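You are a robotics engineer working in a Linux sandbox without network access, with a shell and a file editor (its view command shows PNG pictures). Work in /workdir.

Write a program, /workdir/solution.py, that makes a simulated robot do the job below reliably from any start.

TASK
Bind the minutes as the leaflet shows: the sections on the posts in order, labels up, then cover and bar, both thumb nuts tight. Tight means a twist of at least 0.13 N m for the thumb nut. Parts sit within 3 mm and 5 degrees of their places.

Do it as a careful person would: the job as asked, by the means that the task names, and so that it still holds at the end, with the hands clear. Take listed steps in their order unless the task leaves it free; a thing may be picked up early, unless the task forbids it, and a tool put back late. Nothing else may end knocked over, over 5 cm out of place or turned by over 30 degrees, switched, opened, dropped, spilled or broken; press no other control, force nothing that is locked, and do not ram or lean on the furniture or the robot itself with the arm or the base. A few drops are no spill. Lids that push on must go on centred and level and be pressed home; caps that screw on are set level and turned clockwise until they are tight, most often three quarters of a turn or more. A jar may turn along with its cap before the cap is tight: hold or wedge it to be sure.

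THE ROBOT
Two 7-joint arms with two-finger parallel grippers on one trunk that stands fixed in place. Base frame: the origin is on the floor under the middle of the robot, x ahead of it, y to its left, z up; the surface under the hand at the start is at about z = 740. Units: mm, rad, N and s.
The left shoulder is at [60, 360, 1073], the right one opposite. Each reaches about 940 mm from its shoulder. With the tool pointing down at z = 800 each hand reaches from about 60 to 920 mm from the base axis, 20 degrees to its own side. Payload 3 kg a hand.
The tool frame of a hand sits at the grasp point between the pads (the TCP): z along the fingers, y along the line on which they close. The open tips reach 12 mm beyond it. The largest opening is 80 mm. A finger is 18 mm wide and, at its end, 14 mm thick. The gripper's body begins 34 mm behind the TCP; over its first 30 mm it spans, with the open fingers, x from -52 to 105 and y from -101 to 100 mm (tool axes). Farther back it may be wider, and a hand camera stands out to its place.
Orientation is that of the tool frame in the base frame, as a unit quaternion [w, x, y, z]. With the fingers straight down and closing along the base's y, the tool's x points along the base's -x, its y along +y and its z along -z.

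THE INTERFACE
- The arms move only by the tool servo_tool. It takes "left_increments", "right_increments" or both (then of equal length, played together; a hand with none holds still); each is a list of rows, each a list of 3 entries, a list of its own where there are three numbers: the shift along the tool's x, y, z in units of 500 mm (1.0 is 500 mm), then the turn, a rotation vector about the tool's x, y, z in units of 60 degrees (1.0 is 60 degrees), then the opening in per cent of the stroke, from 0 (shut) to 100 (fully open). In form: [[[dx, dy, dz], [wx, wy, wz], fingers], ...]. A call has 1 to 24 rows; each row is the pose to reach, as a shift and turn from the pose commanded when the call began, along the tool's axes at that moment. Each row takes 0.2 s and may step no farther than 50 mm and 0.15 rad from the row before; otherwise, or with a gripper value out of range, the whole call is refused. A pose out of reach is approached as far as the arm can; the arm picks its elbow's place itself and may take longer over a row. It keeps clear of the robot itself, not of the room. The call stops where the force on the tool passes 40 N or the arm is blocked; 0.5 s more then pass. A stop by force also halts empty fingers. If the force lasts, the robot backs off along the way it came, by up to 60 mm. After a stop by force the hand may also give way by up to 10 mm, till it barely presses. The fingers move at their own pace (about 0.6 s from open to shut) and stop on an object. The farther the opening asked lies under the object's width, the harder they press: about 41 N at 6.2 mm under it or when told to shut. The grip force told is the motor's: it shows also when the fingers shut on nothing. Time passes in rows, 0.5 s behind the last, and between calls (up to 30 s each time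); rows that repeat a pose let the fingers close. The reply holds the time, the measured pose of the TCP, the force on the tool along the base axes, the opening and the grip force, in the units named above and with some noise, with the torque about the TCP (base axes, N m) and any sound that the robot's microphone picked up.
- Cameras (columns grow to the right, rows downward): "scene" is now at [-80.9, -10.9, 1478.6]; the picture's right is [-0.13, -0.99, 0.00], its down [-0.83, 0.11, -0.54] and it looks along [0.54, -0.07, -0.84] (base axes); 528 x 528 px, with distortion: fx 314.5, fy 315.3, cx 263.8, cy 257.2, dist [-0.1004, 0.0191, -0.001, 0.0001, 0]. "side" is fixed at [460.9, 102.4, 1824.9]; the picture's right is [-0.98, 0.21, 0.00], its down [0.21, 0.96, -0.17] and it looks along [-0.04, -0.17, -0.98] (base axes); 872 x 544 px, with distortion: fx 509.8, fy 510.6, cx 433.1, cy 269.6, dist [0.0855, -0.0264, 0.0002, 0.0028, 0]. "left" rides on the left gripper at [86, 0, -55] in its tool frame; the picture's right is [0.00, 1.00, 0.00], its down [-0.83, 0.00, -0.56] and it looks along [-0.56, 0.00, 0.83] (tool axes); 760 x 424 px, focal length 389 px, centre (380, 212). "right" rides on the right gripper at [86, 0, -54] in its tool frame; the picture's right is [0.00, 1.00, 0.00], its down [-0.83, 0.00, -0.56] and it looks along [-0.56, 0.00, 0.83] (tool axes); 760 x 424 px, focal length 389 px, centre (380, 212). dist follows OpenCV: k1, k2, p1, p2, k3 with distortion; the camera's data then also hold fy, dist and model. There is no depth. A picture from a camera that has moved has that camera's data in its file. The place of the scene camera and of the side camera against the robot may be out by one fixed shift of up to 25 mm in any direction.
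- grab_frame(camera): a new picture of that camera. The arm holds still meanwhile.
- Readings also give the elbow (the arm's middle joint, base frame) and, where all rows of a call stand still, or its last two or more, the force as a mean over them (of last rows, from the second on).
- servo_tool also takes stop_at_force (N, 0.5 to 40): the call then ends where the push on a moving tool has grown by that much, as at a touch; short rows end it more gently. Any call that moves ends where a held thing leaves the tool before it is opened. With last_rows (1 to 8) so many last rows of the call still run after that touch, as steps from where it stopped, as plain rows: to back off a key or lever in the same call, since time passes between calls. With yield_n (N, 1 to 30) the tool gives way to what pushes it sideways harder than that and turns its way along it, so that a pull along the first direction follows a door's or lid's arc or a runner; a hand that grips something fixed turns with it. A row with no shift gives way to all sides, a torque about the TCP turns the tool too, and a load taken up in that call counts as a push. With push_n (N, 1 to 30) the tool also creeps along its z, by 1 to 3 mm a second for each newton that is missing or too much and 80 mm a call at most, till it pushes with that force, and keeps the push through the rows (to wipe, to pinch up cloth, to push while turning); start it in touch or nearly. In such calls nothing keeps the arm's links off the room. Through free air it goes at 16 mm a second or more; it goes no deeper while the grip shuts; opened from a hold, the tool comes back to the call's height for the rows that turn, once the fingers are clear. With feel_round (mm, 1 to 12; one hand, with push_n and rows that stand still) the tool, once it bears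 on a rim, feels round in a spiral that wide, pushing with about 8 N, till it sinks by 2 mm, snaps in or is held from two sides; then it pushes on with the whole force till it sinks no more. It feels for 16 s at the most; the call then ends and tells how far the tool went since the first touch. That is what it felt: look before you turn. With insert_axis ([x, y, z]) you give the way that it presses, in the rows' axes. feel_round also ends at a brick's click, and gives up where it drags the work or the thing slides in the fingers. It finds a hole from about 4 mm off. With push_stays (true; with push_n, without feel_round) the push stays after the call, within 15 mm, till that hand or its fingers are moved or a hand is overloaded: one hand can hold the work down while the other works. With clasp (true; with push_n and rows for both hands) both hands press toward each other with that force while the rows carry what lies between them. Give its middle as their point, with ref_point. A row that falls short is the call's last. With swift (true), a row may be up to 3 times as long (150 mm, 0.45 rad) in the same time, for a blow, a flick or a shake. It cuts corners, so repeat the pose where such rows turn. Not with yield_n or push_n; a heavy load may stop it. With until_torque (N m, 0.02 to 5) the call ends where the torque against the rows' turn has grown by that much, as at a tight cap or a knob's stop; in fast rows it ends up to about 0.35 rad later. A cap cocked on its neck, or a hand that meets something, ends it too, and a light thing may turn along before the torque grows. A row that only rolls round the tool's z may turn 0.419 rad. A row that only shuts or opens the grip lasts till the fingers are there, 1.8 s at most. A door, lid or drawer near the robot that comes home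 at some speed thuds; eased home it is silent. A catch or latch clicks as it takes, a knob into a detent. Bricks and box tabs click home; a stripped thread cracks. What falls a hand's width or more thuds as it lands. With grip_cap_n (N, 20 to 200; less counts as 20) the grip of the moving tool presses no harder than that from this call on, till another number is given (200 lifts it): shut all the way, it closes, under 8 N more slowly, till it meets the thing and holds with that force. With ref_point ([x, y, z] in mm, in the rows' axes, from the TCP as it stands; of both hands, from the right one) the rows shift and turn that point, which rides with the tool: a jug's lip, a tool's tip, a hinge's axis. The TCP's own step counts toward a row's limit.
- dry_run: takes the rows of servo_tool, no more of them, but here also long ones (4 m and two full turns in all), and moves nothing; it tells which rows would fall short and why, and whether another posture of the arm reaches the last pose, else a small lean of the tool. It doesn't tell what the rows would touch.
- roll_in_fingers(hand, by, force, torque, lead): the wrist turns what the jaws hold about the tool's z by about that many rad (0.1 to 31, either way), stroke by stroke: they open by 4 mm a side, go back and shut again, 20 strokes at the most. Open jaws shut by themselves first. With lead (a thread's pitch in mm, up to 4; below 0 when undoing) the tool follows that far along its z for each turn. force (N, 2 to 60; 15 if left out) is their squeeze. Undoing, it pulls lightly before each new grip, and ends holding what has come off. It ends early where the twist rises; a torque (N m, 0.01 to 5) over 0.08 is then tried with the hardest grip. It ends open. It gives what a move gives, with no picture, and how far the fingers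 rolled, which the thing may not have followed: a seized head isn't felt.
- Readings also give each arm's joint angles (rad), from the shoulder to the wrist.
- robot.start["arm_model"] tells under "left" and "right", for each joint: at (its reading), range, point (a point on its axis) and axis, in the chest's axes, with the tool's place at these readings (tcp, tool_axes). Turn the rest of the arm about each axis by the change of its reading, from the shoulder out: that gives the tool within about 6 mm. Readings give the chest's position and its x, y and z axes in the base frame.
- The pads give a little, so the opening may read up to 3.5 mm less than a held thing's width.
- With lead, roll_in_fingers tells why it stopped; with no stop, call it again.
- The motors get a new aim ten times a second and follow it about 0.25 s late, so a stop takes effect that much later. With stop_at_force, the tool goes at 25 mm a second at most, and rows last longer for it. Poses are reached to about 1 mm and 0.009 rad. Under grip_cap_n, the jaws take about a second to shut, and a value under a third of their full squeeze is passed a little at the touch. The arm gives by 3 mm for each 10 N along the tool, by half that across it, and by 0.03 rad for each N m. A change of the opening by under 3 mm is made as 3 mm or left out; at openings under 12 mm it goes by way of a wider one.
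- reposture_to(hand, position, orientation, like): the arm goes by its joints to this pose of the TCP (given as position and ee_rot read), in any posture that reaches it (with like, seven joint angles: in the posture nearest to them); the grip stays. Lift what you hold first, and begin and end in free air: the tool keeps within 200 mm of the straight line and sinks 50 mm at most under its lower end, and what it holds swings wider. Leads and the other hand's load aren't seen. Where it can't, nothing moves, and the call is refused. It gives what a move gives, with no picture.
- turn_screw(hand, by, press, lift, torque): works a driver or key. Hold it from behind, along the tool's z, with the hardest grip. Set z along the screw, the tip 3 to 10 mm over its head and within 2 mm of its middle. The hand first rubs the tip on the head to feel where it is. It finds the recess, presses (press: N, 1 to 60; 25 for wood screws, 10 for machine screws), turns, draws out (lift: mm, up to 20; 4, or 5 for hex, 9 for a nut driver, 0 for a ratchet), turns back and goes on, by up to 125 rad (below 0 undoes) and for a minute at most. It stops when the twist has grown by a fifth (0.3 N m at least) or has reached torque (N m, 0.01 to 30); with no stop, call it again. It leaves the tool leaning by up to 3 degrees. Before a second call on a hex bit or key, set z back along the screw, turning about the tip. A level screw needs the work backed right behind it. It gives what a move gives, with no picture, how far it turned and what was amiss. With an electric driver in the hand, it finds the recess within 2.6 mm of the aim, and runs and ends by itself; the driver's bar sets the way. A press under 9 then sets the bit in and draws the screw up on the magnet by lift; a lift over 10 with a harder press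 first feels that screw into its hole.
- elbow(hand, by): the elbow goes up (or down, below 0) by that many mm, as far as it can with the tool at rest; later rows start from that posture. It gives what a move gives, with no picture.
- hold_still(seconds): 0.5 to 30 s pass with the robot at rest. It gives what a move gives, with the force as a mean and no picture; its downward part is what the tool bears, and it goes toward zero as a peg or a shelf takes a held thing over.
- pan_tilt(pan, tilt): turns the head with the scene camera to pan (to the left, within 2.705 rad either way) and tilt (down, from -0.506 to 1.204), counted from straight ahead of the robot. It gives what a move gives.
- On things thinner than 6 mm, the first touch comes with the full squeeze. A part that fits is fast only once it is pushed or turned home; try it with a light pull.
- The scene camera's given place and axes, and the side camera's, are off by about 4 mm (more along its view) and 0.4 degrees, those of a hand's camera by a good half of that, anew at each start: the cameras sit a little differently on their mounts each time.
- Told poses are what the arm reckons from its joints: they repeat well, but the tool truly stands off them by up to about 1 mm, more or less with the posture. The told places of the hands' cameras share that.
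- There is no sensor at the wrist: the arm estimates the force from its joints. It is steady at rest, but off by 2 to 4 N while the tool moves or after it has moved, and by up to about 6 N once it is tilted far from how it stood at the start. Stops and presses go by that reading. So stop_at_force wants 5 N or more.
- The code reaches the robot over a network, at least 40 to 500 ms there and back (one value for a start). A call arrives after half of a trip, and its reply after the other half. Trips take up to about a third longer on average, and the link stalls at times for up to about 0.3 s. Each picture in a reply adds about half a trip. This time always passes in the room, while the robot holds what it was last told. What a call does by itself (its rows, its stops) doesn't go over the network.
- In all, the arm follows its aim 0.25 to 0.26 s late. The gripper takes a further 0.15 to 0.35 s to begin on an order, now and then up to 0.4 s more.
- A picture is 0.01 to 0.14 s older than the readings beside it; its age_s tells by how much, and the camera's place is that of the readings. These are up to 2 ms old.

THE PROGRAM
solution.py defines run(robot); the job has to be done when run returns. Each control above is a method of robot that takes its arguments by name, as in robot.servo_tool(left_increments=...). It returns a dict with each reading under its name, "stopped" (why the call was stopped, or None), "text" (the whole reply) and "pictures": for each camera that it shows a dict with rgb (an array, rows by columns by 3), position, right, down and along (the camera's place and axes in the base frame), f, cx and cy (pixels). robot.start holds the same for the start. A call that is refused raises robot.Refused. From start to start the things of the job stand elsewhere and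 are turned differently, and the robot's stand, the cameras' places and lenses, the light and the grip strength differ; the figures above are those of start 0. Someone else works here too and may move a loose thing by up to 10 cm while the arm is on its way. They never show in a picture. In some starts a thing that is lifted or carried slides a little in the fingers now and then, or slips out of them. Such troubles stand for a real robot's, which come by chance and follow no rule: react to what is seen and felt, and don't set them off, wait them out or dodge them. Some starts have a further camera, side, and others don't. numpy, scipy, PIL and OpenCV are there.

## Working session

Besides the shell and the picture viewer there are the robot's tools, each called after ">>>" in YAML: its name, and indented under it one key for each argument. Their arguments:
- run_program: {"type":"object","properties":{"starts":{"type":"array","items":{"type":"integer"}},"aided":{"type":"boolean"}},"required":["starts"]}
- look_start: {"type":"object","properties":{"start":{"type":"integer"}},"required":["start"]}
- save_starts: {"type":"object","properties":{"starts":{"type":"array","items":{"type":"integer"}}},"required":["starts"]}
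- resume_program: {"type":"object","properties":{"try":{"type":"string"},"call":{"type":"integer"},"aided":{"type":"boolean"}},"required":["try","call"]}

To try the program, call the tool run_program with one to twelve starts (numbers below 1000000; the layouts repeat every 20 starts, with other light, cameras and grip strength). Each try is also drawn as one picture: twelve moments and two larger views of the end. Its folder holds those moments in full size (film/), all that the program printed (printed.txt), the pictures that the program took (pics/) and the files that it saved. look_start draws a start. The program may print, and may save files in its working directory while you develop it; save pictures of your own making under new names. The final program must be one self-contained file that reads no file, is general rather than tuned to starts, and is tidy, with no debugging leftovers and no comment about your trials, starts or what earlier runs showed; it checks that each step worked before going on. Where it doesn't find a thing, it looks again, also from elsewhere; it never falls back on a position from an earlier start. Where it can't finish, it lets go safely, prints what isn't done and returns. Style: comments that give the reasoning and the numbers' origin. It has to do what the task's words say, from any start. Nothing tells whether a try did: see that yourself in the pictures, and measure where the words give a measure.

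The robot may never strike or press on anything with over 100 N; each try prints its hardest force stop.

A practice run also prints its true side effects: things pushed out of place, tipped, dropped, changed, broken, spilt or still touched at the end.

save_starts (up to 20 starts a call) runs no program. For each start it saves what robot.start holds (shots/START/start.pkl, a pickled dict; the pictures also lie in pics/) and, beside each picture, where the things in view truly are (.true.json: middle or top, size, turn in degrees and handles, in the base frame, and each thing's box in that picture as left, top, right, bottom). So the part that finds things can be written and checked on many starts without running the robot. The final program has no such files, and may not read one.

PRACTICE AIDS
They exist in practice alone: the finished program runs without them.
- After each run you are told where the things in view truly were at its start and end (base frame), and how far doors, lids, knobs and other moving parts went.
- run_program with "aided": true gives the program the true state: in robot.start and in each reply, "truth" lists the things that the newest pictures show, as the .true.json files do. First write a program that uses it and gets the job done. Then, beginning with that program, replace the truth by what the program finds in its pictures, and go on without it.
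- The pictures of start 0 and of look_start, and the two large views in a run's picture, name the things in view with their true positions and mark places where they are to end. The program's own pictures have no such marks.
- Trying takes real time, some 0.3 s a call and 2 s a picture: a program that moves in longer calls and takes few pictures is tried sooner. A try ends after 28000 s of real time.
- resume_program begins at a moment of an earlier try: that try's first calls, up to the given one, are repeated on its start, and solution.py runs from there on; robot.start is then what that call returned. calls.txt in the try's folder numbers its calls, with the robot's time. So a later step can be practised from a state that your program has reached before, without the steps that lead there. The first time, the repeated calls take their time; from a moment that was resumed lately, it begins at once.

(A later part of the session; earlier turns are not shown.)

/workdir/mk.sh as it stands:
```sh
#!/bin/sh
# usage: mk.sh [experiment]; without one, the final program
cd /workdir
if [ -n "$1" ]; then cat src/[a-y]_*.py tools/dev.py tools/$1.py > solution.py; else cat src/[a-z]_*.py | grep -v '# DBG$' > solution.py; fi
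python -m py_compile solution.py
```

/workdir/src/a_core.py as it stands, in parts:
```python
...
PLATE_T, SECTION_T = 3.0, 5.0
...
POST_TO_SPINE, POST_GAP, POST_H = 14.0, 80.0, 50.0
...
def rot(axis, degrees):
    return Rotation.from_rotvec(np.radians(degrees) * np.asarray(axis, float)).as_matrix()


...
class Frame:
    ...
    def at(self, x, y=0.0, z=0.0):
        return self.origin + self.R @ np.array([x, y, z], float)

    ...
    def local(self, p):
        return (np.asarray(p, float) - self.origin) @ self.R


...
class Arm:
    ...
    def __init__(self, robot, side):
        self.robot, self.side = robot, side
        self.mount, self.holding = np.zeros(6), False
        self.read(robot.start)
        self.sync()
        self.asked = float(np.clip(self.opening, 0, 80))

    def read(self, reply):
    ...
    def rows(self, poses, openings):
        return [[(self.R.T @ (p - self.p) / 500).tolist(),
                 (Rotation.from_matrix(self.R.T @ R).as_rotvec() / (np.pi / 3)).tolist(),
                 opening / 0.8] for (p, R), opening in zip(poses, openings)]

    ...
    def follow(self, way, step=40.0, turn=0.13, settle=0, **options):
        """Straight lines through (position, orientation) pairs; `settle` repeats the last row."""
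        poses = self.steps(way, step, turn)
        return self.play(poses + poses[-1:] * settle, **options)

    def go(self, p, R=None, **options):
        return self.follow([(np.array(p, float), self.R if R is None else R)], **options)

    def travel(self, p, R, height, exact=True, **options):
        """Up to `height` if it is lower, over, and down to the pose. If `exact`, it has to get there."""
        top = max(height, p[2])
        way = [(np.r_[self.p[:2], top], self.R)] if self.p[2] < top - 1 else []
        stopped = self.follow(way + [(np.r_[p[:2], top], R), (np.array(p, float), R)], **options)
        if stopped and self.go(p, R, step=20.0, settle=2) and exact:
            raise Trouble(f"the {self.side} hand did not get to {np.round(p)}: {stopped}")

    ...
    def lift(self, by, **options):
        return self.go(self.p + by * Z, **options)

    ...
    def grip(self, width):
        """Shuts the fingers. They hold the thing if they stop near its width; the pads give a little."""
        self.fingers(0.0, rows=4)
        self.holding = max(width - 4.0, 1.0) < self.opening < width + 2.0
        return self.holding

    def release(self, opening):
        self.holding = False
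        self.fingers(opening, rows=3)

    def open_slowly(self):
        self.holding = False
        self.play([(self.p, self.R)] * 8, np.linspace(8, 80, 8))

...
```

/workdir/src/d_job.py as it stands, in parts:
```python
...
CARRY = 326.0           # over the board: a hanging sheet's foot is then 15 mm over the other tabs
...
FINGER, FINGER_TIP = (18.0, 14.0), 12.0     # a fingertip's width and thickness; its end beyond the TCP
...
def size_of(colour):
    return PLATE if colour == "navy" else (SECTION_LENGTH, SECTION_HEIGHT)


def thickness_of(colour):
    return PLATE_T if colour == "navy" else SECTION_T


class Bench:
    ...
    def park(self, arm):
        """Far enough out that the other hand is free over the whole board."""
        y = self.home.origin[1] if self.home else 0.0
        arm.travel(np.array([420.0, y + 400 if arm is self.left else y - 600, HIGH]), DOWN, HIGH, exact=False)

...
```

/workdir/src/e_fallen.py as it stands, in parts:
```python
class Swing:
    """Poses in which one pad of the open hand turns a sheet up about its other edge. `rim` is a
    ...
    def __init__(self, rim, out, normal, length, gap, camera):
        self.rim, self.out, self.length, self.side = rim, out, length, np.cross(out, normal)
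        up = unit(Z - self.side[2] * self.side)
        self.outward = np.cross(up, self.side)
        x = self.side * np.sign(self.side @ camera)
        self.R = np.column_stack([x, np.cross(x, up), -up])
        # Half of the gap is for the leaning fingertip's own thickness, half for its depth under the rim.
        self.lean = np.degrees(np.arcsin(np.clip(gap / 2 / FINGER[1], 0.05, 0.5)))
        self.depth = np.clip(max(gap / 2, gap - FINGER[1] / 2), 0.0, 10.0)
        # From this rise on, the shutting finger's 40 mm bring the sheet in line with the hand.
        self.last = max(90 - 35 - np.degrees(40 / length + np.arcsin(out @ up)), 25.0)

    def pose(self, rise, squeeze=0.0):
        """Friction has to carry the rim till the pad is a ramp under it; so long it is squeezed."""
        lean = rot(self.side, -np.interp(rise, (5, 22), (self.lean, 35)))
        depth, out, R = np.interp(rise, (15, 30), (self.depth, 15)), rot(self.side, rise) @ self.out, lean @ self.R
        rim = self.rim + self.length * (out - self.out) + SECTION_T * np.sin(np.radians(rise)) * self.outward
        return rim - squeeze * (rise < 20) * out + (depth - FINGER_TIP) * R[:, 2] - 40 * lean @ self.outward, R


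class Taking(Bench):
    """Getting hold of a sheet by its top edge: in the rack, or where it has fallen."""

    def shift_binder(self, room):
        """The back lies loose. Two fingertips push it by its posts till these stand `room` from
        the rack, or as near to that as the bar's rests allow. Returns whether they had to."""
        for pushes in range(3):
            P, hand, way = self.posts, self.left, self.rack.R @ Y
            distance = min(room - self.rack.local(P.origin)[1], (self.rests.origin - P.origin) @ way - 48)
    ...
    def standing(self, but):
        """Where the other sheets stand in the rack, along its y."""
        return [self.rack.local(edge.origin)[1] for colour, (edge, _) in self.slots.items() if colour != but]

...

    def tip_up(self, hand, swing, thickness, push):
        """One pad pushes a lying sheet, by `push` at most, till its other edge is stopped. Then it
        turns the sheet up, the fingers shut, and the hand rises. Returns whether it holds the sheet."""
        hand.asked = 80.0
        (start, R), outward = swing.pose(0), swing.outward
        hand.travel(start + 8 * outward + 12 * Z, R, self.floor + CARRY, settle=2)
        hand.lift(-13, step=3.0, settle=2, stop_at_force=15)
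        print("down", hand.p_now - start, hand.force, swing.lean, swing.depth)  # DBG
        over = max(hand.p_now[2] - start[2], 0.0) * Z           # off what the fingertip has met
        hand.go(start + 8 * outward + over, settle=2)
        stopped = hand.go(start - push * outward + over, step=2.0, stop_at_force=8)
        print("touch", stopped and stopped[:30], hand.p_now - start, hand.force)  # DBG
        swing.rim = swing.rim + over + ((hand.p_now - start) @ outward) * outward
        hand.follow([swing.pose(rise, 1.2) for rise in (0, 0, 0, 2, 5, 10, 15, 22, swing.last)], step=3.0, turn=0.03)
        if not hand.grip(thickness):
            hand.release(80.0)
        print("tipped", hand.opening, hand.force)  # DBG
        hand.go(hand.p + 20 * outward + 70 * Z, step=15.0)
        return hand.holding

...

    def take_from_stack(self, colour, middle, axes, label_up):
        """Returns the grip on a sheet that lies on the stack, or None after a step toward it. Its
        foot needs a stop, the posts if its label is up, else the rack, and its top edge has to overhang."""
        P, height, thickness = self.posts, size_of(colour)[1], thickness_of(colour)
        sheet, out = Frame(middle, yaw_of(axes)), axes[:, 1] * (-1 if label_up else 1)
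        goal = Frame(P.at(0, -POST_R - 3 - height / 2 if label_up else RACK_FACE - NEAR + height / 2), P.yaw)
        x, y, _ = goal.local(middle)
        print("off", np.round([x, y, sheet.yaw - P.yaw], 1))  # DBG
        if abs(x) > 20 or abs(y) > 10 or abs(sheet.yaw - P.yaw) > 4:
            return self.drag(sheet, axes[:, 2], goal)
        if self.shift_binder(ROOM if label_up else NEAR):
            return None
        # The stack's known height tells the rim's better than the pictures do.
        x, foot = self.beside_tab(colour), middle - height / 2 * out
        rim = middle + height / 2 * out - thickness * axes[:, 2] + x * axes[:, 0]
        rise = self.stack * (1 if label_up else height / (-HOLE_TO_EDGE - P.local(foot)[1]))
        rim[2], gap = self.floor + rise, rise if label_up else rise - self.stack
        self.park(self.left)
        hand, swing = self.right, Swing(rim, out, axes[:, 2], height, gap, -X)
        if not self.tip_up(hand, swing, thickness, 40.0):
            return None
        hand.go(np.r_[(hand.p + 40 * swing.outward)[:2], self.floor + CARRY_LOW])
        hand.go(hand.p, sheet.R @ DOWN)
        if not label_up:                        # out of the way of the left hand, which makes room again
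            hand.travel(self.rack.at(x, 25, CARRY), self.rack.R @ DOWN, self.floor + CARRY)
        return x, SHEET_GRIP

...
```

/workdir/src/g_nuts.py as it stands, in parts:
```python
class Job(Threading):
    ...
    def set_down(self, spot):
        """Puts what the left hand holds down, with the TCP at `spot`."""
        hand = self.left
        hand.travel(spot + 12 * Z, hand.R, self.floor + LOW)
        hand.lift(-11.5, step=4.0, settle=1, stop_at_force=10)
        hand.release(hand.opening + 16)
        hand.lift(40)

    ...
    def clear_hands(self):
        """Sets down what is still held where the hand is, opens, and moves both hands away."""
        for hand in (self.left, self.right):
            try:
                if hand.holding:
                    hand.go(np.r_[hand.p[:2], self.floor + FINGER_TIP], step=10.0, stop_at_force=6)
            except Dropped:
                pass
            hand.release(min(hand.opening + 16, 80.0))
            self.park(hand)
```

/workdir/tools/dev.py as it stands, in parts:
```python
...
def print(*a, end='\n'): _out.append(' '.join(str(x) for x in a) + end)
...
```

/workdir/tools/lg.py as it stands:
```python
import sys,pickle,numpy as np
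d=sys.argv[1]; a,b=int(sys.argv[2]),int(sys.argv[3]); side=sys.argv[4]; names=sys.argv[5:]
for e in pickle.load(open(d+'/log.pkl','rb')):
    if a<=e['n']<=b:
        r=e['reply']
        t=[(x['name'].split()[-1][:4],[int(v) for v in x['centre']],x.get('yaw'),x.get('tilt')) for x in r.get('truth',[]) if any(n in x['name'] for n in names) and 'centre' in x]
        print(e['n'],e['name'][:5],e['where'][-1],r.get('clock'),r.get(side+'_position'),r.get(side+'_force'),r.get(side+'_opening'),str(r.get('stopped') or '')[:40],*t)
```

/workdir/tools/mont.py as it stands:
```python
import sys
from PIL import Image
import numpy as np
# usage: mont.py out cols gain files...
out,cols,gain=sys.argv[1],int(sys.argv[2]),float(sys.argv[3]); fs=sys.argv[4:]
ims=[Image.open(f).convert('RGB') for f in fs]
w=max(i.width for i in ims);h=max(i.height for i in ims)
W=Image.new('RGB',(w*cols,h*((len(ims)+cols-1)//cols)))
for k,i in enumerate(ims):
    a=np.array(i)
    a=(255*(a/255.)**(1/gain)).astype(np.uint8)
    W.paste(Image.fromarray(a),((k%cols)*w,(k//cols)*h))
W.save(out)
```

>>> run_program:
  starts: [220,221,227]

```text
start 220: the program ran to its end; ended at 650 s after 349 calls; force stops 0; side effects: none; picture: runs/049_start220/film.png
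truly, at the start (base frame, mm): orange section middle [408.0, -268.0, 829.0], turned 41.0 degrees; purple section middle [408.0, -385.0, 829.0], turned 40.0 degrees; blue section middle [408.0, -190.0, 829.0], turned 40.0 degrees; green section middle [408.0, -307.0, 829.0], turned 39.0 degrees; yellow section middle [408.0, -229.0, 829.0], turned 38.0 degrees; red section middle [408.0, -346.0, 829.0], turned 38.0 degrees; binder cover middle [408.0, -424.0, 825.0], turned -52.0 degrees; clamp bar middle [418.0, 160.0, 763.0], turned -90.0 degrees; thumb nut middle [484.0, 328.0, 756.0], turned 1.0 degrees; thumb nut middle [319.0, 235.0, 756.0], turned 61.0 degrees; binder leaflet middle [715.0, -41.0, 873.0], turned -79.0 degrees; binder back middle [423.0, -30.0, 774.0], turned -90.0 degrees; binding board middle [388.0, -50.0, 764.0], turned -90.0 degrees; white plug middle [585.0, -604.0, 747.0], turned -90.0 degrees; white lead middle [494.0, -640.0, 743.0]
truly, at the end (base frame, mm): orange section middle [424.0, -31.0, 755.0], turned -90.0 degrees; purple section middle [424.0, -31.0, 760.0], turned -90.0 degrees; blue section middle [423.0, -31.0, 765.0], turned -90.0 degrees; green section middle [424.0, -31.0, 770.0], turned -90.0 degrees; yellow section middle [423.0, -31.0, 775.0], turned -90.0 degrees; red section middle [424.0, -31.0, 780.0], turned -90.0 degrees; binder cover middle [424.0, -26.0, 784.0], turned -90.0 degrees; clamp bar middle [424.0, 37.0, 787.0], turned -90.0 degrees; thumb nut middle [383.0, 36.0, 796.0], turned 179.0 degrees; thumb nut middle [463.0, 37.0, 796.0], turned -172.0 degrees; white lead middle [494.0, -640.0, 743.0]; white plug middle [585.0, -604.0, 747.0], turned -90.0 degrees; white plug middle [585.0, -676.0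, 747.0], turned -90.0 degrees; loudspeaker middle [713.0, -600.0, 816.0], turned -90.0 degrees
The minutes are bound and both thumb nuts are tight.

start 221: the program ran to its end; ended at 669 s after 363 calls; force stops 0; side effects: none; picture: runs/049_start221/film.png
truly, at the start (base frame, mm): orange section middle [558.0, -168.0, 829.0], turned 39.0 degrees; purple section middle [558.0, -285.0, 829.0], turned 38.0 degrees; blue section middle [558.0, -90.0, 829.0], turned 37.0 degrees; green section middle [558.0, -207.0, 829.0], turned 37.0 degrees; yellow section middle [558.0, -129.0, 829.0], turned 36.0 degrees; red section middle [558.0, -246.0, 829.0], turned 35.0 degrees; binder cover middle [558.0, -324.0, 825.0], turned -52.0 degrees; clamp bar middle [568.0, 260.0, 763.0], turned -90.0 degrees; thumb nut middle [691.0, 250.0, 756.0], turned 149.0 degrees; thumb nut middle [435.0, 351.0, 756.0], turned 84.0 degrees; binder back middle [573.0, 70.0, 774.0], turned -90.0 degrees; binder leaflet middle [821.0, -41.0, 873.0], turned -93.0 degrees; binding board middle [538.0, 50.0, 764.0], turned -90.0 degrees; white lead middle [644.0, -540.0, 743.0]; white plug middle [735.0, -504.0, 747.0], turned -90.0 degrees
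truly, at the end (base frame, mm): orange section middle [571.0, 67.0, 755.0], turned -90.0 degrees; purple section middle [571.0, 67.0, 760.0], turned -90.0 degrees; blue section middle [571.0, 67.0, 765.0], turned -90.0 degrees; green section middle [571.0, 66.0, 770.0], turned -90.0 degrees; yellow section middle [572.0, 66.0, 775.0], turned -89.0 degrees; red section middle [572.0, 66.0, 780.0], turned -89.0 degrees; binder cover middle [572.0, 72.0, 784.0], turned -90.0 degrees; clamp bar middle [571.0, 135.0, 787.0], turned -90.0 degrees; thumb nut middle [611.0, 135.0, 796.0], turned -82.0 degrees; thumb nut middle [531.0, 134.0, 796.0], turned -70.0 degrees; white lead middle [644.0, -540.0, 743.0]
The minutes are bound and both thumb nuts are tight.

start 227: the program ran to its end; ended at 633 s after 359 calls; force stops 0; side effects: none; picture: runs/049_start227/film.png
truly, at the start (base frame, mm): orange section middle [608.0, -268.0, 829.0], turned 37.0 degrees; purple section middle [608.0, -385.0, 829.0], turned 36.0 degrees; blue section middle [608.0, -190.0, 829.0], turned 36.0 degrees; green section middle [608.0, -307.0, 829.0], turned 35.0 degrees; yellow section middle [608.0, -229.0, 829.0], turned 34.0 degrees; red section middle [608.0, -346.0, 829.0], turned 34.0 degrees; binder cover middle [608.0, -424.0, 825.0], turned -49.0 degrees; clamp bar middle [618.0, 160.0, 763.0], turned -90.0 degrees; thumb nut middle [689.0, 273.0, 756.0], turned 86.0 degrees; thumb nut middle [606.0, 212.0, 756.0], turned 91.0 degrees; binder back middle [623.0, -30.0, 774.0], turned -90.0 degrees; binding board middle [588.0, -50.0, 764.0], turned -90.0 degrees; white lead middle [694.0, -640.0, 743.0]; white plug middle [785.0, -604.0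, 747.0], turned -90.0 degrees
truly, at the end (base frame, mm): orange section middle [624.0, -33.0, 755.0], turned -90.0 degrees; purple section middle [624.0, -33.0, 760.0], turned -90.0 degrees; blue section middle [624.0, -34.0, 765.0], turned -90.0 degrees; green section middle [624.0, -34.0, 770.0], turned -90.0 degrees; yellow section middle [624.0, -34.0, 775.0], turned -90.0 degrees; red section middle [624.0, -34.0, 780.0], turned -90.0 degrees; binder cover middle [624.0, -28.0, 784.0], turned -90.0 degrees; clamp bar middle [623.0, 35.0, 787.0], turned -90.0 degrees; thumb nut middle [583.0, 34.0, 796.0], turned -69.0 degrees; thumb nut middle [663.0, 35.0, 796.0], turned -116.0 degrees
The minutes are bound and both thumb nuts are tight.
```

View /workdir/runs/049_start221/film.png

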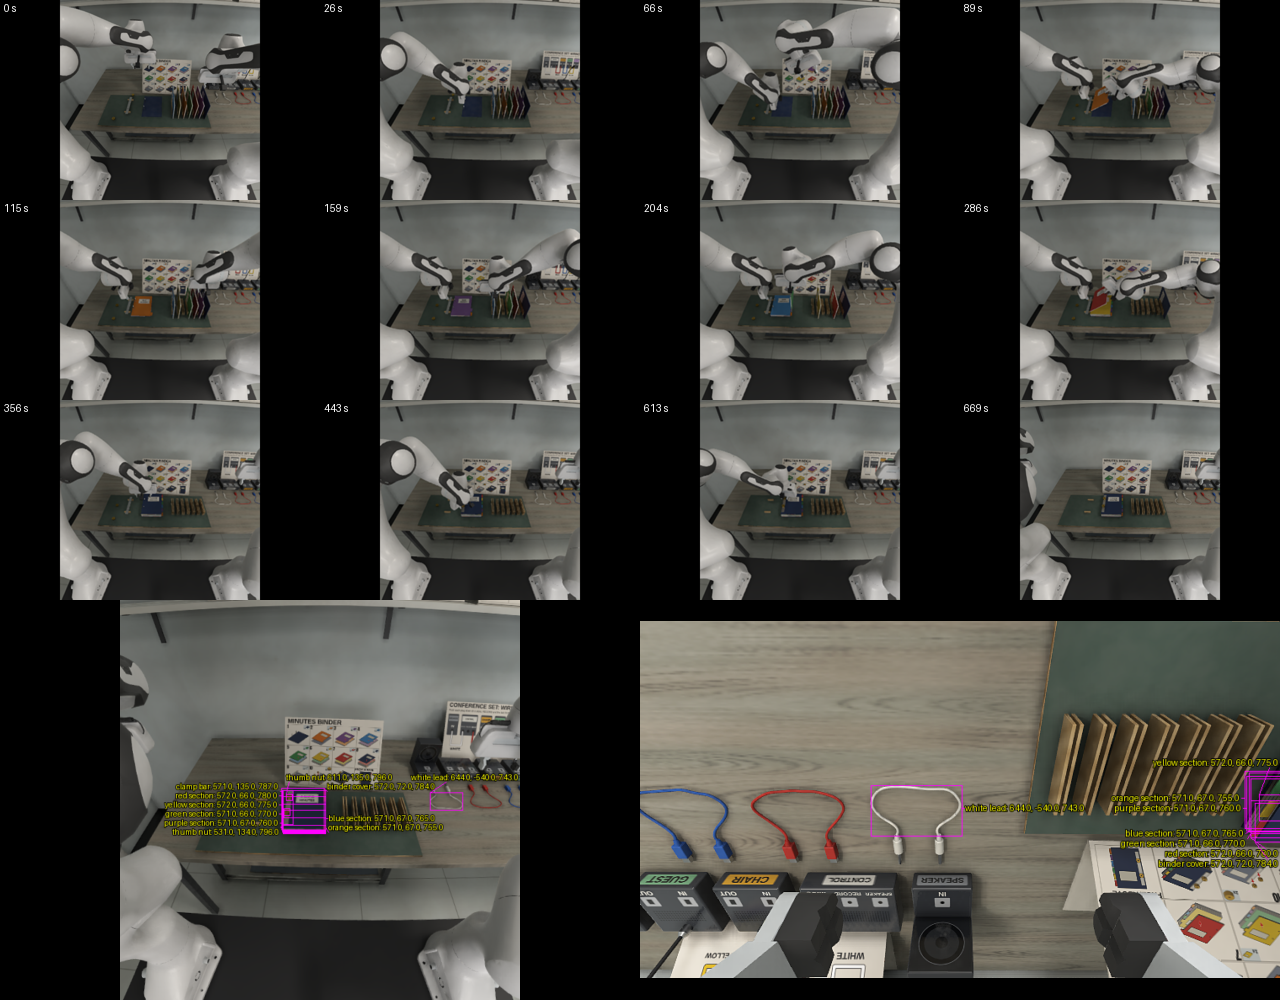

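```bash
cd /workdir && cp solution.py tmp/fallback_049.py && ls runs/049_start221 && cat runs/049_start221/printed.txt && tail -5 runs/049_start221/calls.txt; ./mk.sh x10 && echo BUILT
```

```text
calls.txt
film
film.png
pics
printed.txt
solution.py
The minutes are bound and both thumb nuts are tight.
359 660.6 s servo_tool
360 662.2 s servo_tool
361 667.2 s servo_tool
362 668.4 s servo_tool
363 669.4 s servo_tool
BUILT
```

>>> resume_program:
  try: "044_start118"
  call: 42
  aided: true

```text
start 118: the program ran to its end; ended at 244 s after 70 calls; force stops 0; side effects: none; picture: runs/050_start118/film.png
truly, at the start (base frame, mm): orange section middle [458.0, -118.0, 829.0], turned 37.0 degrees; purple section middle [458.0, -235.0, 829.0], turned 36.0 degrees; blue section middle [458.0, -40.0, 829.0], turned 36.0 degrees; green section middle [458.0, -157.0, 829.0], turned 35.0 degrees; yellow section middle [458.0, -79.0, 829.0], turned 35.0 degrees; red section middle [458.0, -196.0, 829.0], turned 34.0 degrees; binder cover middle [458.0, -274.0, 825.0], turned -49.0 degrees; clamp bar middle [468.0, 310.0, 763.0], turned -90.0 degrees; thumb nut middle [452.0, 436.0, 756.0], turned -20.0 degrees; thumb nut middle [538.0, 351.0, 756.0], turned -36.0 degrees; white plug middle [635.0, -454.0, 747.0], turned -90.0 degrees; loudspeaker middle [763.0, -450.0, 816.0], turned -90.0 degrees; binder back middle [473.0, 120.0, 774.0], turned -90.0 degrees; white lead middle [544.0, -490.0, 743.0]; binder leaflet middle [741.0, 52.0, 873.0], turned -94.0 degrees; binding board middle [438.0, 100.0, 764.0], turned -90.0 degrees
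truly, at the end (base frame, mm): orange section middle [475.0, 7.0, 812.0], turned 95.0 degrees; purple section middle [458.0, -235.0, 829.0], turned 39.0 degrees; blue section middle [458.0, -42.0, 830.0], turned -90.0 degrees; green section middle [458.0, -157.0, 829.0], turned 38.0 degrees; yellow section middle [458.0, -79.0, 829.0], turned 38.0 degrees; red section middle [458.0, -196.0, 829.0], turned 37.0 degrees; binder cover middle [458.0, -274.0, 825.0], turned -44.0 degrees; clamp bar middle [468.0, 310.0, 763.0], turned -90.0 degrees; thumb nut middle [452.0, 436.0, 756.0], turned -20.0 degrees; thumb nut middle [538.0, 351.0, 756.0], turned -36.0 degrees; binding board middle [438.0, 100.0, 764.0], turned -90.0 degrees; binder back middle [474.0, 197.0, 774.0], turned -90.0 degrees; binder leaflet middle [741.0, 52.0, 873.0], turned -94.0 degrees; white lead middle [544.0, -490.0, 743.0]; white plug middle [635.0, -454.0, 747.0], turned -90.0 degrees; white plug middle [635.0, -526.0, 747.0], turned -90.0 degrees


sheet 3 [18.59 43.66 69.52] [ 1.    0.   -0.06] [0.03 0.84 0.54] 0.9
label up False
sheet 3 [19.03 45.   68.46] [ 1.    0.   -0.06] [0.03 0.83 0.56] 0.91
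label up False
sheet 3 [18.97 44.74 68.46] [ 1.    0.   -0.06] [0.03 0.82 0.57] 0.9
label up False
sheet 3 [18.97 45.04 68.49] [ 1.    0.   -0.06] [0.03 0.82 0.56] 0.91
label up False
sheet 3 [19.1  44.97 68.63] [ 1.    0.   -0.06] [0.03 0.82 0.56] 0.91
label up False
FAILED at call 70 Traceback (most recent call last):
  File "solution.py", line 1546, in run
  File "solution.py", line 1203, in bind
    raise Trouble(f"the {colour} sheet did not go on the posts")
<run_path>.Trouble: the orange sheet did not go on the posts
```

```bash
cd /workdir && python tools/lg.py runs/050_start118 1 16 left orange | cut -c1-220; ls runs/050_start118/pics | head -20; ls runs/050_start118/film
```

```text
1 servo release 86.1 [473.3, 282.7, 890.1] [-0.9, 0.5, -0.9] 80.0  ('sect', [474, 5, 813], 95.0, 123)
2 servo park 90.2 [473.3, 282.6, 890.2] [-1.4, 0.3, -2.0] 80.0  ('sect', [474, 5, 813], 95.0, 123)
3 servo look_from 93.2 [455.8, 168.5, 962.9] [0.6, 0.9, 1.1] 80.0  ('sect', [474, 5, 813], 95.0, 123)
4 grab_ look_from None None None None  ('sect', [474, 5, 813], 95.0, 123)
5 servo look_from 98.9 [448.7, 137.5, 1093.8] [0.8, -1.4, -0.5] 80.0  ('sect', [474, 5, 813], 95.0, 123)
6 grab_ look_from None None None None  ('sect', [474, 5, 813], 95.0, 123)
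7 servo look_from 102.3 [449.3, -32.7, 1092.5] [0.8, 0.3, -1.4] 80.0  ('sect', [474, 5, 813], 95.0, 123)
8 grab_ look_from None None None None  ('sect', [474, 5, 813], 95.0, 123)
9 servo mend 107.9 [473.2, 283.2, 890.1] [0.0, 0.6, -1.9] 80.0  ('sect', [474, 5, 813], 95.0, 123)
10 grab_ mend None None None None  ('sect', [474, 5, 813], 95.0, 123)
11 servo drag 112.3 [472.4, 25.0, 820.7] [-0.9, -1.6, -0.6] 50.0  ('sect', [475, 7, 812], 95.0, 125)
12 servo drag 113.8 [472.8, 25.2, 819.2] [0.0, 0.8, -1.0] 50.0 stopped in row 3 (left hand): the force  ('sect', [475, 7, 812], 95.0, 125)
13 servo drag 117.0 [456.0, 74.4, 792.3] [-0.4, 0.1, 0.4] 50.0  ('sect', [475, 7, 812], 95.0, 125)
14 servo drag 118.9 [455.4, 74.5, 862.2] [-1.4, -1.2, -1.0] 80.0  ('sect', [475, 7, 812], 95.0, 125)
15 servo release 120.4 [455.5, 74.6, 862.2] [-1.4, -1.2, -0.9] 80.0  ('sect', [475, 7, 812], 95.0, 125)
16 servo park 121.7 [455.5, 74.6, 862.2] [-1.4, -1.2, -0.9] 80.0  ('sect', [475, 7, 812], 95.0, 125)
062_left.json
062_left.png
065_left.json
065_left.png
067_left.json
067_left.png
070_left.json
070_left.png
080_left.json
080_left.png
083_left.json
083_left.png
085_left.json
085_left.png
088_left.json
088_left.png
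098_left.json
098_left.png
100_left.json
100_left.png
00_83s.png
01_99s.png
02_108s.png
03_120s.png
04_130s.png
05_148s.png
06_156s.png
07_176s.png
08_185s.png
09_209s.png
10_225s.png
11_244s.png
```

>>> resume_program:
  try: "044_start115"
  call: 127
  aided: true

```text
start 115: the program ran to its end; ended at 290 s after 24 calls; force stops 0; side effects: none; picture: runs/051_start115/film.png
truly, at the start (base frame, mm): orange section middle [608.0, -168.0, 829.0], turned 44.0 degrees; purple section middle [608.0, -285.0, 829.0], turned 43.0 degrees; blue section middle [608.0, -90.0, 829.0], turned 42.0 degrees; green section middle [608.0, -207.0, 829.0], turned 42.0 degrees; yellow section middle [608.0, -129.0, 829.0], turned 41.0 degrees; red section middle [608.0, -246.0, 829.0], turned 40.0 degrees; binder cover middle [608.0, -324.0, 825.0], turned -55.0 degrees; clamp bar middle [618.0, 260.0, 763.0], turned -90.0 degrees; thumb nut middle [605.0, 342.0, 756.0], turned 69.0 degrees; thumb nut middle [525.0, 402.0, 756.0], turned 100.0 degrees; binder leaflet middle [906.0, 130.0, 873.0], turned -89.0 degrees; binder back middle [623.0, 70.0, 774.0], turned -90.0 degrees; binding board middle [588.0, 50.0, 764.0], turned -90.0 degrees; white lead middle [694.0, -540.0, 743.0]; white plug middle [785.0, -504.0, 747.0], turned -90.0 degrees
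truly, at the end (base frame, mm): orange section middle [624.0, 142.0, 755.0], turned -91.0 degrees; purple section middle [611.0, -163.0, 912.0], turned 88.0 degrees; blue section middle [608.0, -90.0, 829.0], turned 90.0 degrees; green section middle [608.0, -208.0, 829.0], turned 89.0 degrees; yellow section middle [608.0, -129.0, 829.0], turned 89.0 degrees; red section middle [608.0, -246.0, 829.0], turned 86.0 degrees; binder cover middle [608.0, -324.0, 825.0], turned -43.0 degrees; clamp bar middle [618.0, 260.0, 763.0], turned -90.0 degrees; thumb nut middle [605.0, 342.0, 756.0], turned 69.0 degrees; thumb nut middle [525.0, 402.0, 756.0], turned 100.0 degrees; binding board middle [588.0, 50.0, 764.0], turned -90.0 degrees


sheet 2 [ -6.59 -82.65 151.44] [ 1.   -0.04  0.09] [-0.08  0.22  0.97] 0.55
sheet 3 [ -3.65 -81.91 164.14] [ 1.   -0.05  0.08] [-0.08  0.04  1.  ] 0.75
label up False
touch None [2.9  0.14 0.34] [-0.6 -1.5  1.4]
tipped 80.1 [ 0.2 -0.1 -0.8]
FAILED at call 23 
  File "solution.py", line 1511, in g
```

```bash
cd /workdir && python tools/lg.py runs/051_start115 1 30 right purple | cut -c1-220; tail -20 runs/051_start115/out.txt; python tools/mont.py tmp/m.png 2 1.3 $(ls runs/051_start115/pics/*left.png | head -4)
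```

```text
1 servo release 233.0 [605.9, -96.8, 1075.0] [1.3, -0.1, 0.0] 22.9  ('sect', [602, -163, 910], 87.0, 175)
2 servo park 236.4 [420.3, -468.2, 1120.7] [1.1, -0.2, 0.5] 22.9  ('sect', [602, -163, 910], 87.0, 175)
3 servo look_from 239.0 [420.3, -468.3, 1120.6] [0.6, -0.7, 0.5] 22.9  ('sect', [602, -163, 910], 87.0, 175)
4 grab_ look_from None None None None  ('sect', [602, -163, 910], 87.0, 175)
5 servo look_from 243.9 [420.2, -468.3, 1120.6] [0.2, -1.4, -0.2] 22.9  ('sect', [602, -163, 910], 87.0, 175)
6 grab_ look_from None None None None  ('sect', [602, -163, 910], 87.0, 175)
7 servo look_from 246.4 [420.3, -468.2, 1120.7] [0.8, -1.3, -0.5] 22.9  ('sect', [602, -163, 910], 87.0, 175)
8 grab_ look_from None None None None  ('sect', [602, -163, 910], 87.0, 175)
9 servo look_from 250.6 [420.2, -468.4, 1120.6] [1.5, -2.2, -0.6] 22.9  ('sect', [602, -163, 910], 87.0, 175)
10 grab_ look_from None None None None  ('sect', [602, -163, 910], 87.0, 175)
11 servo mend 254.5 [420.1, -468.6, 1120.6] [-0.2, -0.9, -0.2] 22.9  ('sect', [602, -163, 910], 87.0, 175)
12 grab_ mend None None None None  ('sect', [602, -163, 910], 87.0, 175)
13 servo park 259.5 [420.2, -468.0, 1120.7] [0.6, 0.2, -2.5] 22.9  ('sect', [602, -163, 910], 87.0, 175)
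14 servo tip_up 263.9 [523.4, -166.4, 933.2] [0.7, 0.1, 0.1] 79.3  ('sect', [602, -163, 910], 87.0, 175)
15 servo tip_up 266.0 [523.4, -166.9, 920.2] [-0.1, -1.3, 1.3] 79.3  ('sect', [602, -163, 910], 87.0, 175)
16 servo tip_up 267.2 [523.3, -167.0, 921.2] [-0.1, -1.6, 0.4] 79.3  ('sect', [602, -163, 910], 87.0, 175)
17 servo tip_up 269.0 [533.9, -167.1, 921.0] [-0.6, -1.5, 1.4] 79.3  ('sect', [606, -163, 911], 88.0, 175)
18 servo tip_up 274.4 [536.2, -165.7, 977.6] [-1.5, 0.4, 1.2] 79.3  ('sect', [611, -163, 912], 88.0, 180)
19 servo tip_up 279.9 [563.6, -163.6, 1039.6] [-0.3, -1.1, -0.7] 79.3  ('sect', [611, -163, 912], 88.0, 180)
20 servo tip_up 283.9 [589.7, -163.8, 1083.5] [0.1, -0.1, -0.8] 79.3  ('sect', [611, -163, 912], 88.0, 180)
21 servo grip 286.3 [589.7, -163.8, 1083.4] [0.3, 0.0, -0.8] 0.0  ('sect', [611, -163, 912], 88.0, 180)
22 servo release 288.3 [589.7, -163.8, 1083.4] [0.2, -0.1, -0.8] 80.1  ('sect', [611, -163, 912], 88.0, 180)
23 servo tip_up 289.9 [570.1, -162.3, 1153.8] [-0.5, 0.3, 1.5] 80.1  ('sect', [611, -163, 912], 88.0, 180)
rim 239
sheet 2 [ -6.59 -82.65 151.44] [ 1.   -0.04  0.09] [-0.08  0.22  0.97] 0.55
rim 241
sheet 3 [ -3.65 -81.91 164.14] [ 1.   -0.05  0.08] [-0.08  0.04  1.  ] 0.75
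label up False
posts [0.1 0.1 0.4] 0.03 [0.71, 0.74]
down [-7.6   0.34 -0.46] [-0.1 -1.3  1.3] 30.000000000000004 10.0
touch None [2.9  0.14 0.34] [-0.6 -1.5  1.4]
tipped 80.1 [ 0.2 -0.1 -0.8]
FAILED at call 23 
              ~~~~~~~~~~~~~~~~~~~~~^^^^^^^^^^^^^^^^^^^^^^^^^^^^^^^^^^^^^^^^^^^^^^^^
  File "solution.py", line 1511, in g
    r = f(**kw); s.n += 1
           ~~~~~~~~~~~~^^
Refused: 100.12499999999999 is not a number from 0 to 100
```

View /workdir/tmp/m.png

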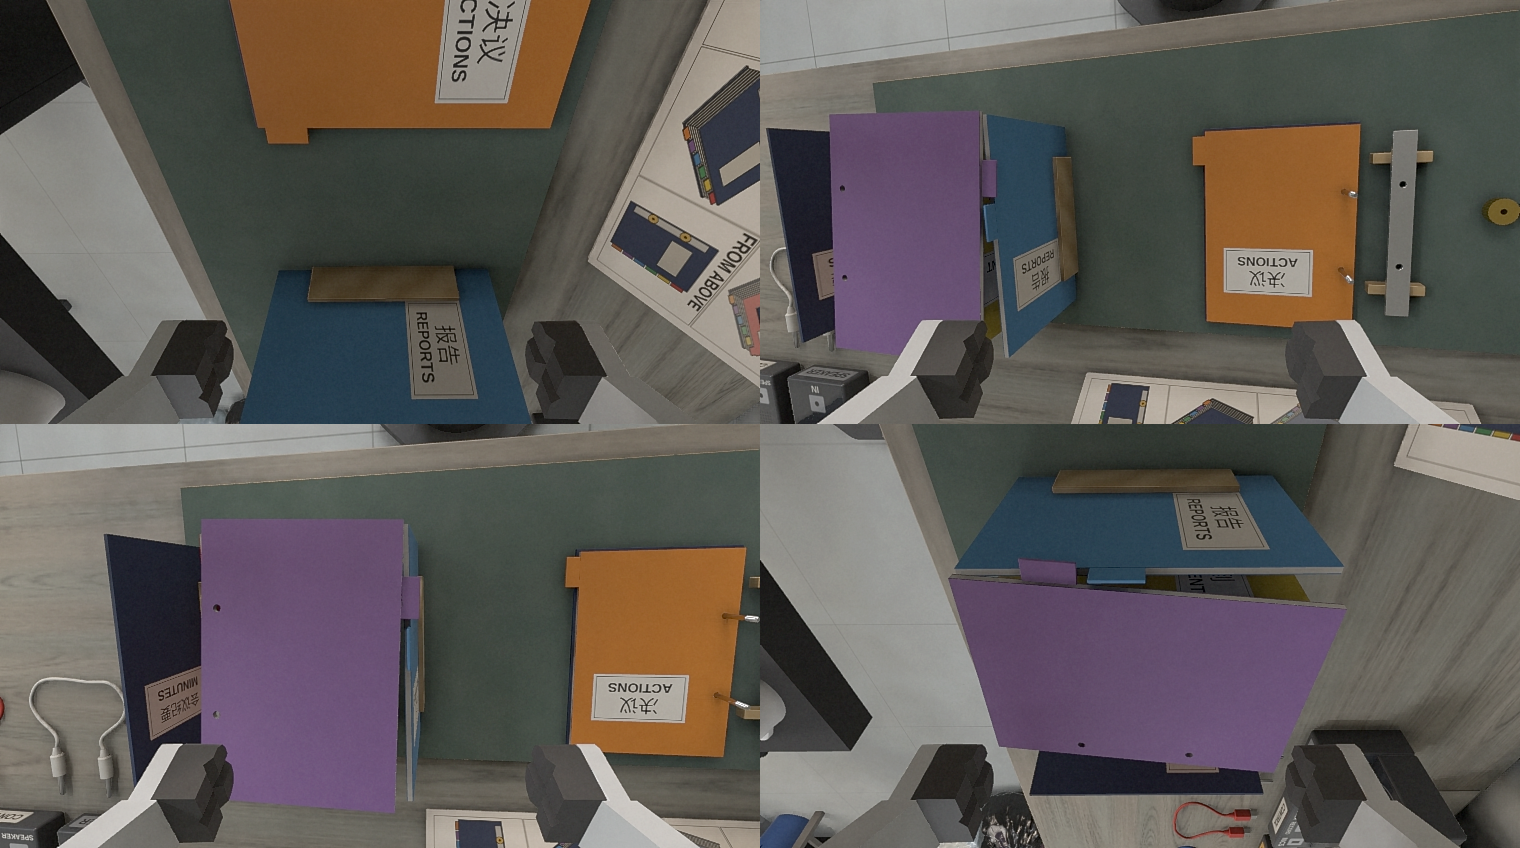

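```bash
cd /workdir && python - <<'E'
p='src/a_core.py'; s=open(p).read()
s=s.replace('''                 opening / 0.8] for (p, R), opening in zip(poses, openings)]''','''                 float(np.clip(opening / 0.8, 0, 100))] for (p, R), opening in zip(poses, openings)]''')
s=s.replace('''self.asked = float(np.clip(self.opening, 0, 80))''','''self.asked = self.opening''')
s=s.replace("hand.release(min(hand.opening + 16, 80.0))","hand.release(hand.opening + 16)")
open(p,'w').write(s)
p='src/g_nuts.py'; s=open(p).read()
s=s.replace("hand.release(min(hand.opening + 16, 80.0))","hand.release(hand.opening + 16)")
open(p,'w').write(s)
p='src/e_fallen.py'; s=open(p).read()
a=s.index("        # Half of the gap is for"); b=s.index("class Taking")
s=s[:a]+'''        # Half of the gap is for the leaning fingertip's own thickness, half for its depth under the rim.
        lean, depth = np.interp(gap, (1, 14, 40), (2, 30, 50)), np.clip(gap / 2, 0, 20)
        self.leans, self.depths = (lean, max(lean, 35)), (depth, max(depth, 15))
        # From this rise on, the shutting finger's 40 mm bring the sheet in line with the hand.
        self.last = max(90 - self.leans[1] - np.degrees(40 / length + np.arcsin(out @ up)), 25.0)

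    def pose(self, rise, squeeze=0.0):
        """Friction has to carry the rim till the pad is a ramp under it; so long it is squeezed."""
        lean = rot(self.side, -np.interp(rise, (5, 22), self.leans))
        depth, out, R = np.interp(rise, (15, 30), self.depths), rot(self.side, rise) @ self.out, lean @ self.R
        rim = self.rim + self.length * (out - self.out) + SECTION_T * np.sin(np.radians(rise)) * self.outward
        return rim - squeeze * (rise < 20) * out + (depth - FINGER_TIP) * R[:, 2] - 40 * lean @ self.outward, R


'''+s[b:]
a=s.index("    def tip_up"); b=s.index("    def take_from_stack")
s=s[:a]+'''    def reach_under(self, hand, swing):
        """Brings one open finger down beside the rim. Returns how far that has to stay higher,
        off what the fingertip has met."""
        hand.asked = 80.0
        start, R = swing.pose(0)
        beside = start + 8 * swing.outward
        hand.travel(beside - (swing.depths[0] + 12) * R[:, 2], R, self.floor + CARRY, settle=2)
        hand.go(beside - Z, step=3.0, settle=2, stop_at_force=15)
        print("down", hand.p_now - start, hand.force, swing.leans, swing.depths)  # DBG
        over = max(hand.p_now[2] - start[2], 0.0) * Z
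        hand.go(beside + over, settle=2)
        return over

    def tip_up(self, hand, swing, thickness, push):
        """One pad pushes a lying sheet, by `push` at most, till its other edge is stopped. Then it
        turns the sheet up, the fingers shut, and the hand rises. Returns whether it holds the sheet."""
        over, start, outward = self.reach_under(hand, swing), swing.pose(0)[0], swing.outward
        stopped = hand.go(start - push * outward + over, step=2.0, stop_at_force=8)
        print("touch", stopped and stopped[:30], hand.p_now - start, hand.force)  # DBG
        swing.rim = swing.rim + over + ((hand.p_now - start) @ outward) * outward
        hand.follow([swing.pose(rise, 1.2) for rise in (0, 0, 0, 2, 5, 10, 15, 22, swing.last)], step=3.0, turn=0.03)
        if not hand.grip(thickness):
            hand.release(80.0)
        print("tipped", hand.opening, hand.force)  # DBG
        hand.go(hand.p + 20 * outward + 70 * Z, step=15.0)
        return hand.holding

    def put_on_stack(self, colour, middle, axes):
        """Takes a sheet that lies on or against the rack by its near end, and lays it on the stack."""
        rack, P, length, thickness = self.rack, self.posts, size_of(colour)[0], thickness_of(colour)
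        y = rack.local(middle)[1]
        hand, other, camera = (self.left, self.right, Y) if y > 0 else (self.right, self.left, -Y)
        # The finger goes under it between two standing sheets.
        aside = max((0, -10, 10, -20, 20), key=lambda aside: min([16] + [abs(y + aside - at) for at in self.standing(colour)]))
        rim = middle + axes @ [-length / 2, aside, -thickness]
        self.park(other)
        if self.tip_up(hand, Swing(rim, -axes[:, 0], axes[:, 2], length, rim[2] - self.floor, camera), thickness, 0.0):
            down = Swing(P.at(-length / 2 - 10, aside - 100, self.stack - POST_H), P.R @ -X, Z, length, 14.0, camera)
            hand.travel(*down.pose(down.last), hand.p[2], step=20.0, turn=0.08)
            hand.open_slowly()
            p, R = down.pose(6)
            hand.follow([down.pose(rise) for rise in (30, 22, 15, 6)] + [(p + 25 * down.outward, R)], step=5.0, turn=0.03)
            hand.lift(100)

'''+s[b:]
open(p,'w').write(s)
E
./mk.sh x10 && echo BUILT
```

```text
BUILT
```

>>> resume_program:
  try: "044_start115"
  call: 127
  aided: true

```text
start 115: the program ran to its end; ended at 509 s after 109 calls; force stops 0; side effects: none; picture: runs/052_start115/film.png
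truly, at the start (base frame, mm): orange section middle [608.0, -168.0, 829.0], turned 44.0 degrees; purple section middle [608.0, -285.0, 829.0], turned 43.0 degrees; blue section middle [608.0, -90.0, 829.0], turned 42.0 degrees; green section middle [608.0, -207.0, 829.0], turned 42.0 degrees; yellow section middle [608.0, -129.0, 829.0], turned 41.0 degrees; red section middle [608.0, -246.0, 829.0], turned 40.0 degrees; binder cover middle [608.0, -324.0, 825.0], turned -55.0 degrees; clamp bar middle [618.0, 260.0, 763.0], turned -90.0 degrees; thumb nut middle [605.0, 342.0, 756.0], turned 69.0 degrees; thumb nut middle [525.0, 402.0, 756.0], turned 100.0 degrees; binder leaflet middle [906.0, 130.0, 873.0], turned -89.0 degrees; binder back middle [623.0, 70.0, 774.0], turned -90.0 degrees; binding board middle [588.0, 50.0, 764.0], turned -90.0 degrees; white lead middle [694.0, -540.0, 743.0]; white plug middle [785.0, -504.0, 747.0], turned -90.0 degrees
truly, at the end (base frame, mm): orange section middle [624.0, 142.0, 755.0], turned -91.0 degrees; purple section middle [646.0, -158.0, 912.0], turned 86.0 degrees; blue section middle [608.0, -90.0, 829.0], turned 90.0 degrees; green section middle [608.0, -208.0, 829.0], turned 90.0 degrees; yellow section middle [608.0, -129.0, 829.0], turned 82.0 degrees; red section middle [608.0, -246.0, 829.0], turned -36.0 degrees; binder cover middle [608.0, -324.0, 825.0], turned -40.0 degrees; clamp bar middle [618.0, 260.0, 763.0], turned -90.0 degrees; thumb nut middle [605.0, 342.0, 756.0], turned 69.0 degrees; thumb nut middle [525.0, 402.0, 756.0], turned 100.0 degrees; binding board middle [588.0, 50.0, 764.0], turned -90.0 degrees


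.19 -78.03 152.16] [ 0.96 -0.08 -0.27] [0.28 0.08 0.96] 0.54
sheet 3 [ 18.47 -77.11 166.89] [ 1.   -0.06 -0.01] [0.01 0.   1.  ] 0.72
label up False
touch None [0.85 0.03 0.11] [-2.  -1.  -0.4]
tipped 80.1 [-1.9 -0.8  1.1]
sheet 2 [ 31.24 -76.3  148.  ] [ 0.91 -0.13 -0.4 ] [0.41 0.1  0.91] 0.49
sheet 3 [-14.02 -73.88 166.48] [ 1.   -0.04  0.03] [-0.03  0.01  1.  ] 0.58
label up False
touch None [ 0.21  0.78 -0.08] [-2.1 -1.4  0.9]
tipped 80.1 [-3.4 -0.8  0.3]
sheet 2 [ 31.18 -76.74 147.83] [ 0.91 -0.13 -0.4 ] [0.41 0.11 0.91] 0.48
sheet 3 [-13.92 -74.31 165.96] [ 1.   -0.04  0.03] [-0.03  0.01  1.  ] 0.58
label up False
touch None [0.5  0.76 0.45] [-1.9 -1.2  1.4]
tipped 79.6 [-1.5 -1.6  1.5]
sheet 2 [ 30.81 -75.86 149.52] [ 0.91 -0.13 -0.4 ] [0.42 0.1  0.9 ] 0.48
sheet 3 [-13.63 -74.05 166.41] [ 1.   -0.05  0.02] [-0.02  0.01  1.  ] 0.58
label up False
touch None [0.24 0.9  0.4 ] [-2.4 -2.4  2. ]
tipped 80.1 [-1.2 -1.1  2. ]
FAILED at call 109 Traceback (most recent call last):
  File "solution.py", line 1553, in run
  File "solution.py", line 1210, in bind
    raise Trouble(f"the {colour} sheet did not go on the posts")
<run_path>.Trouble: the purple sheet did not go on the posts
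```

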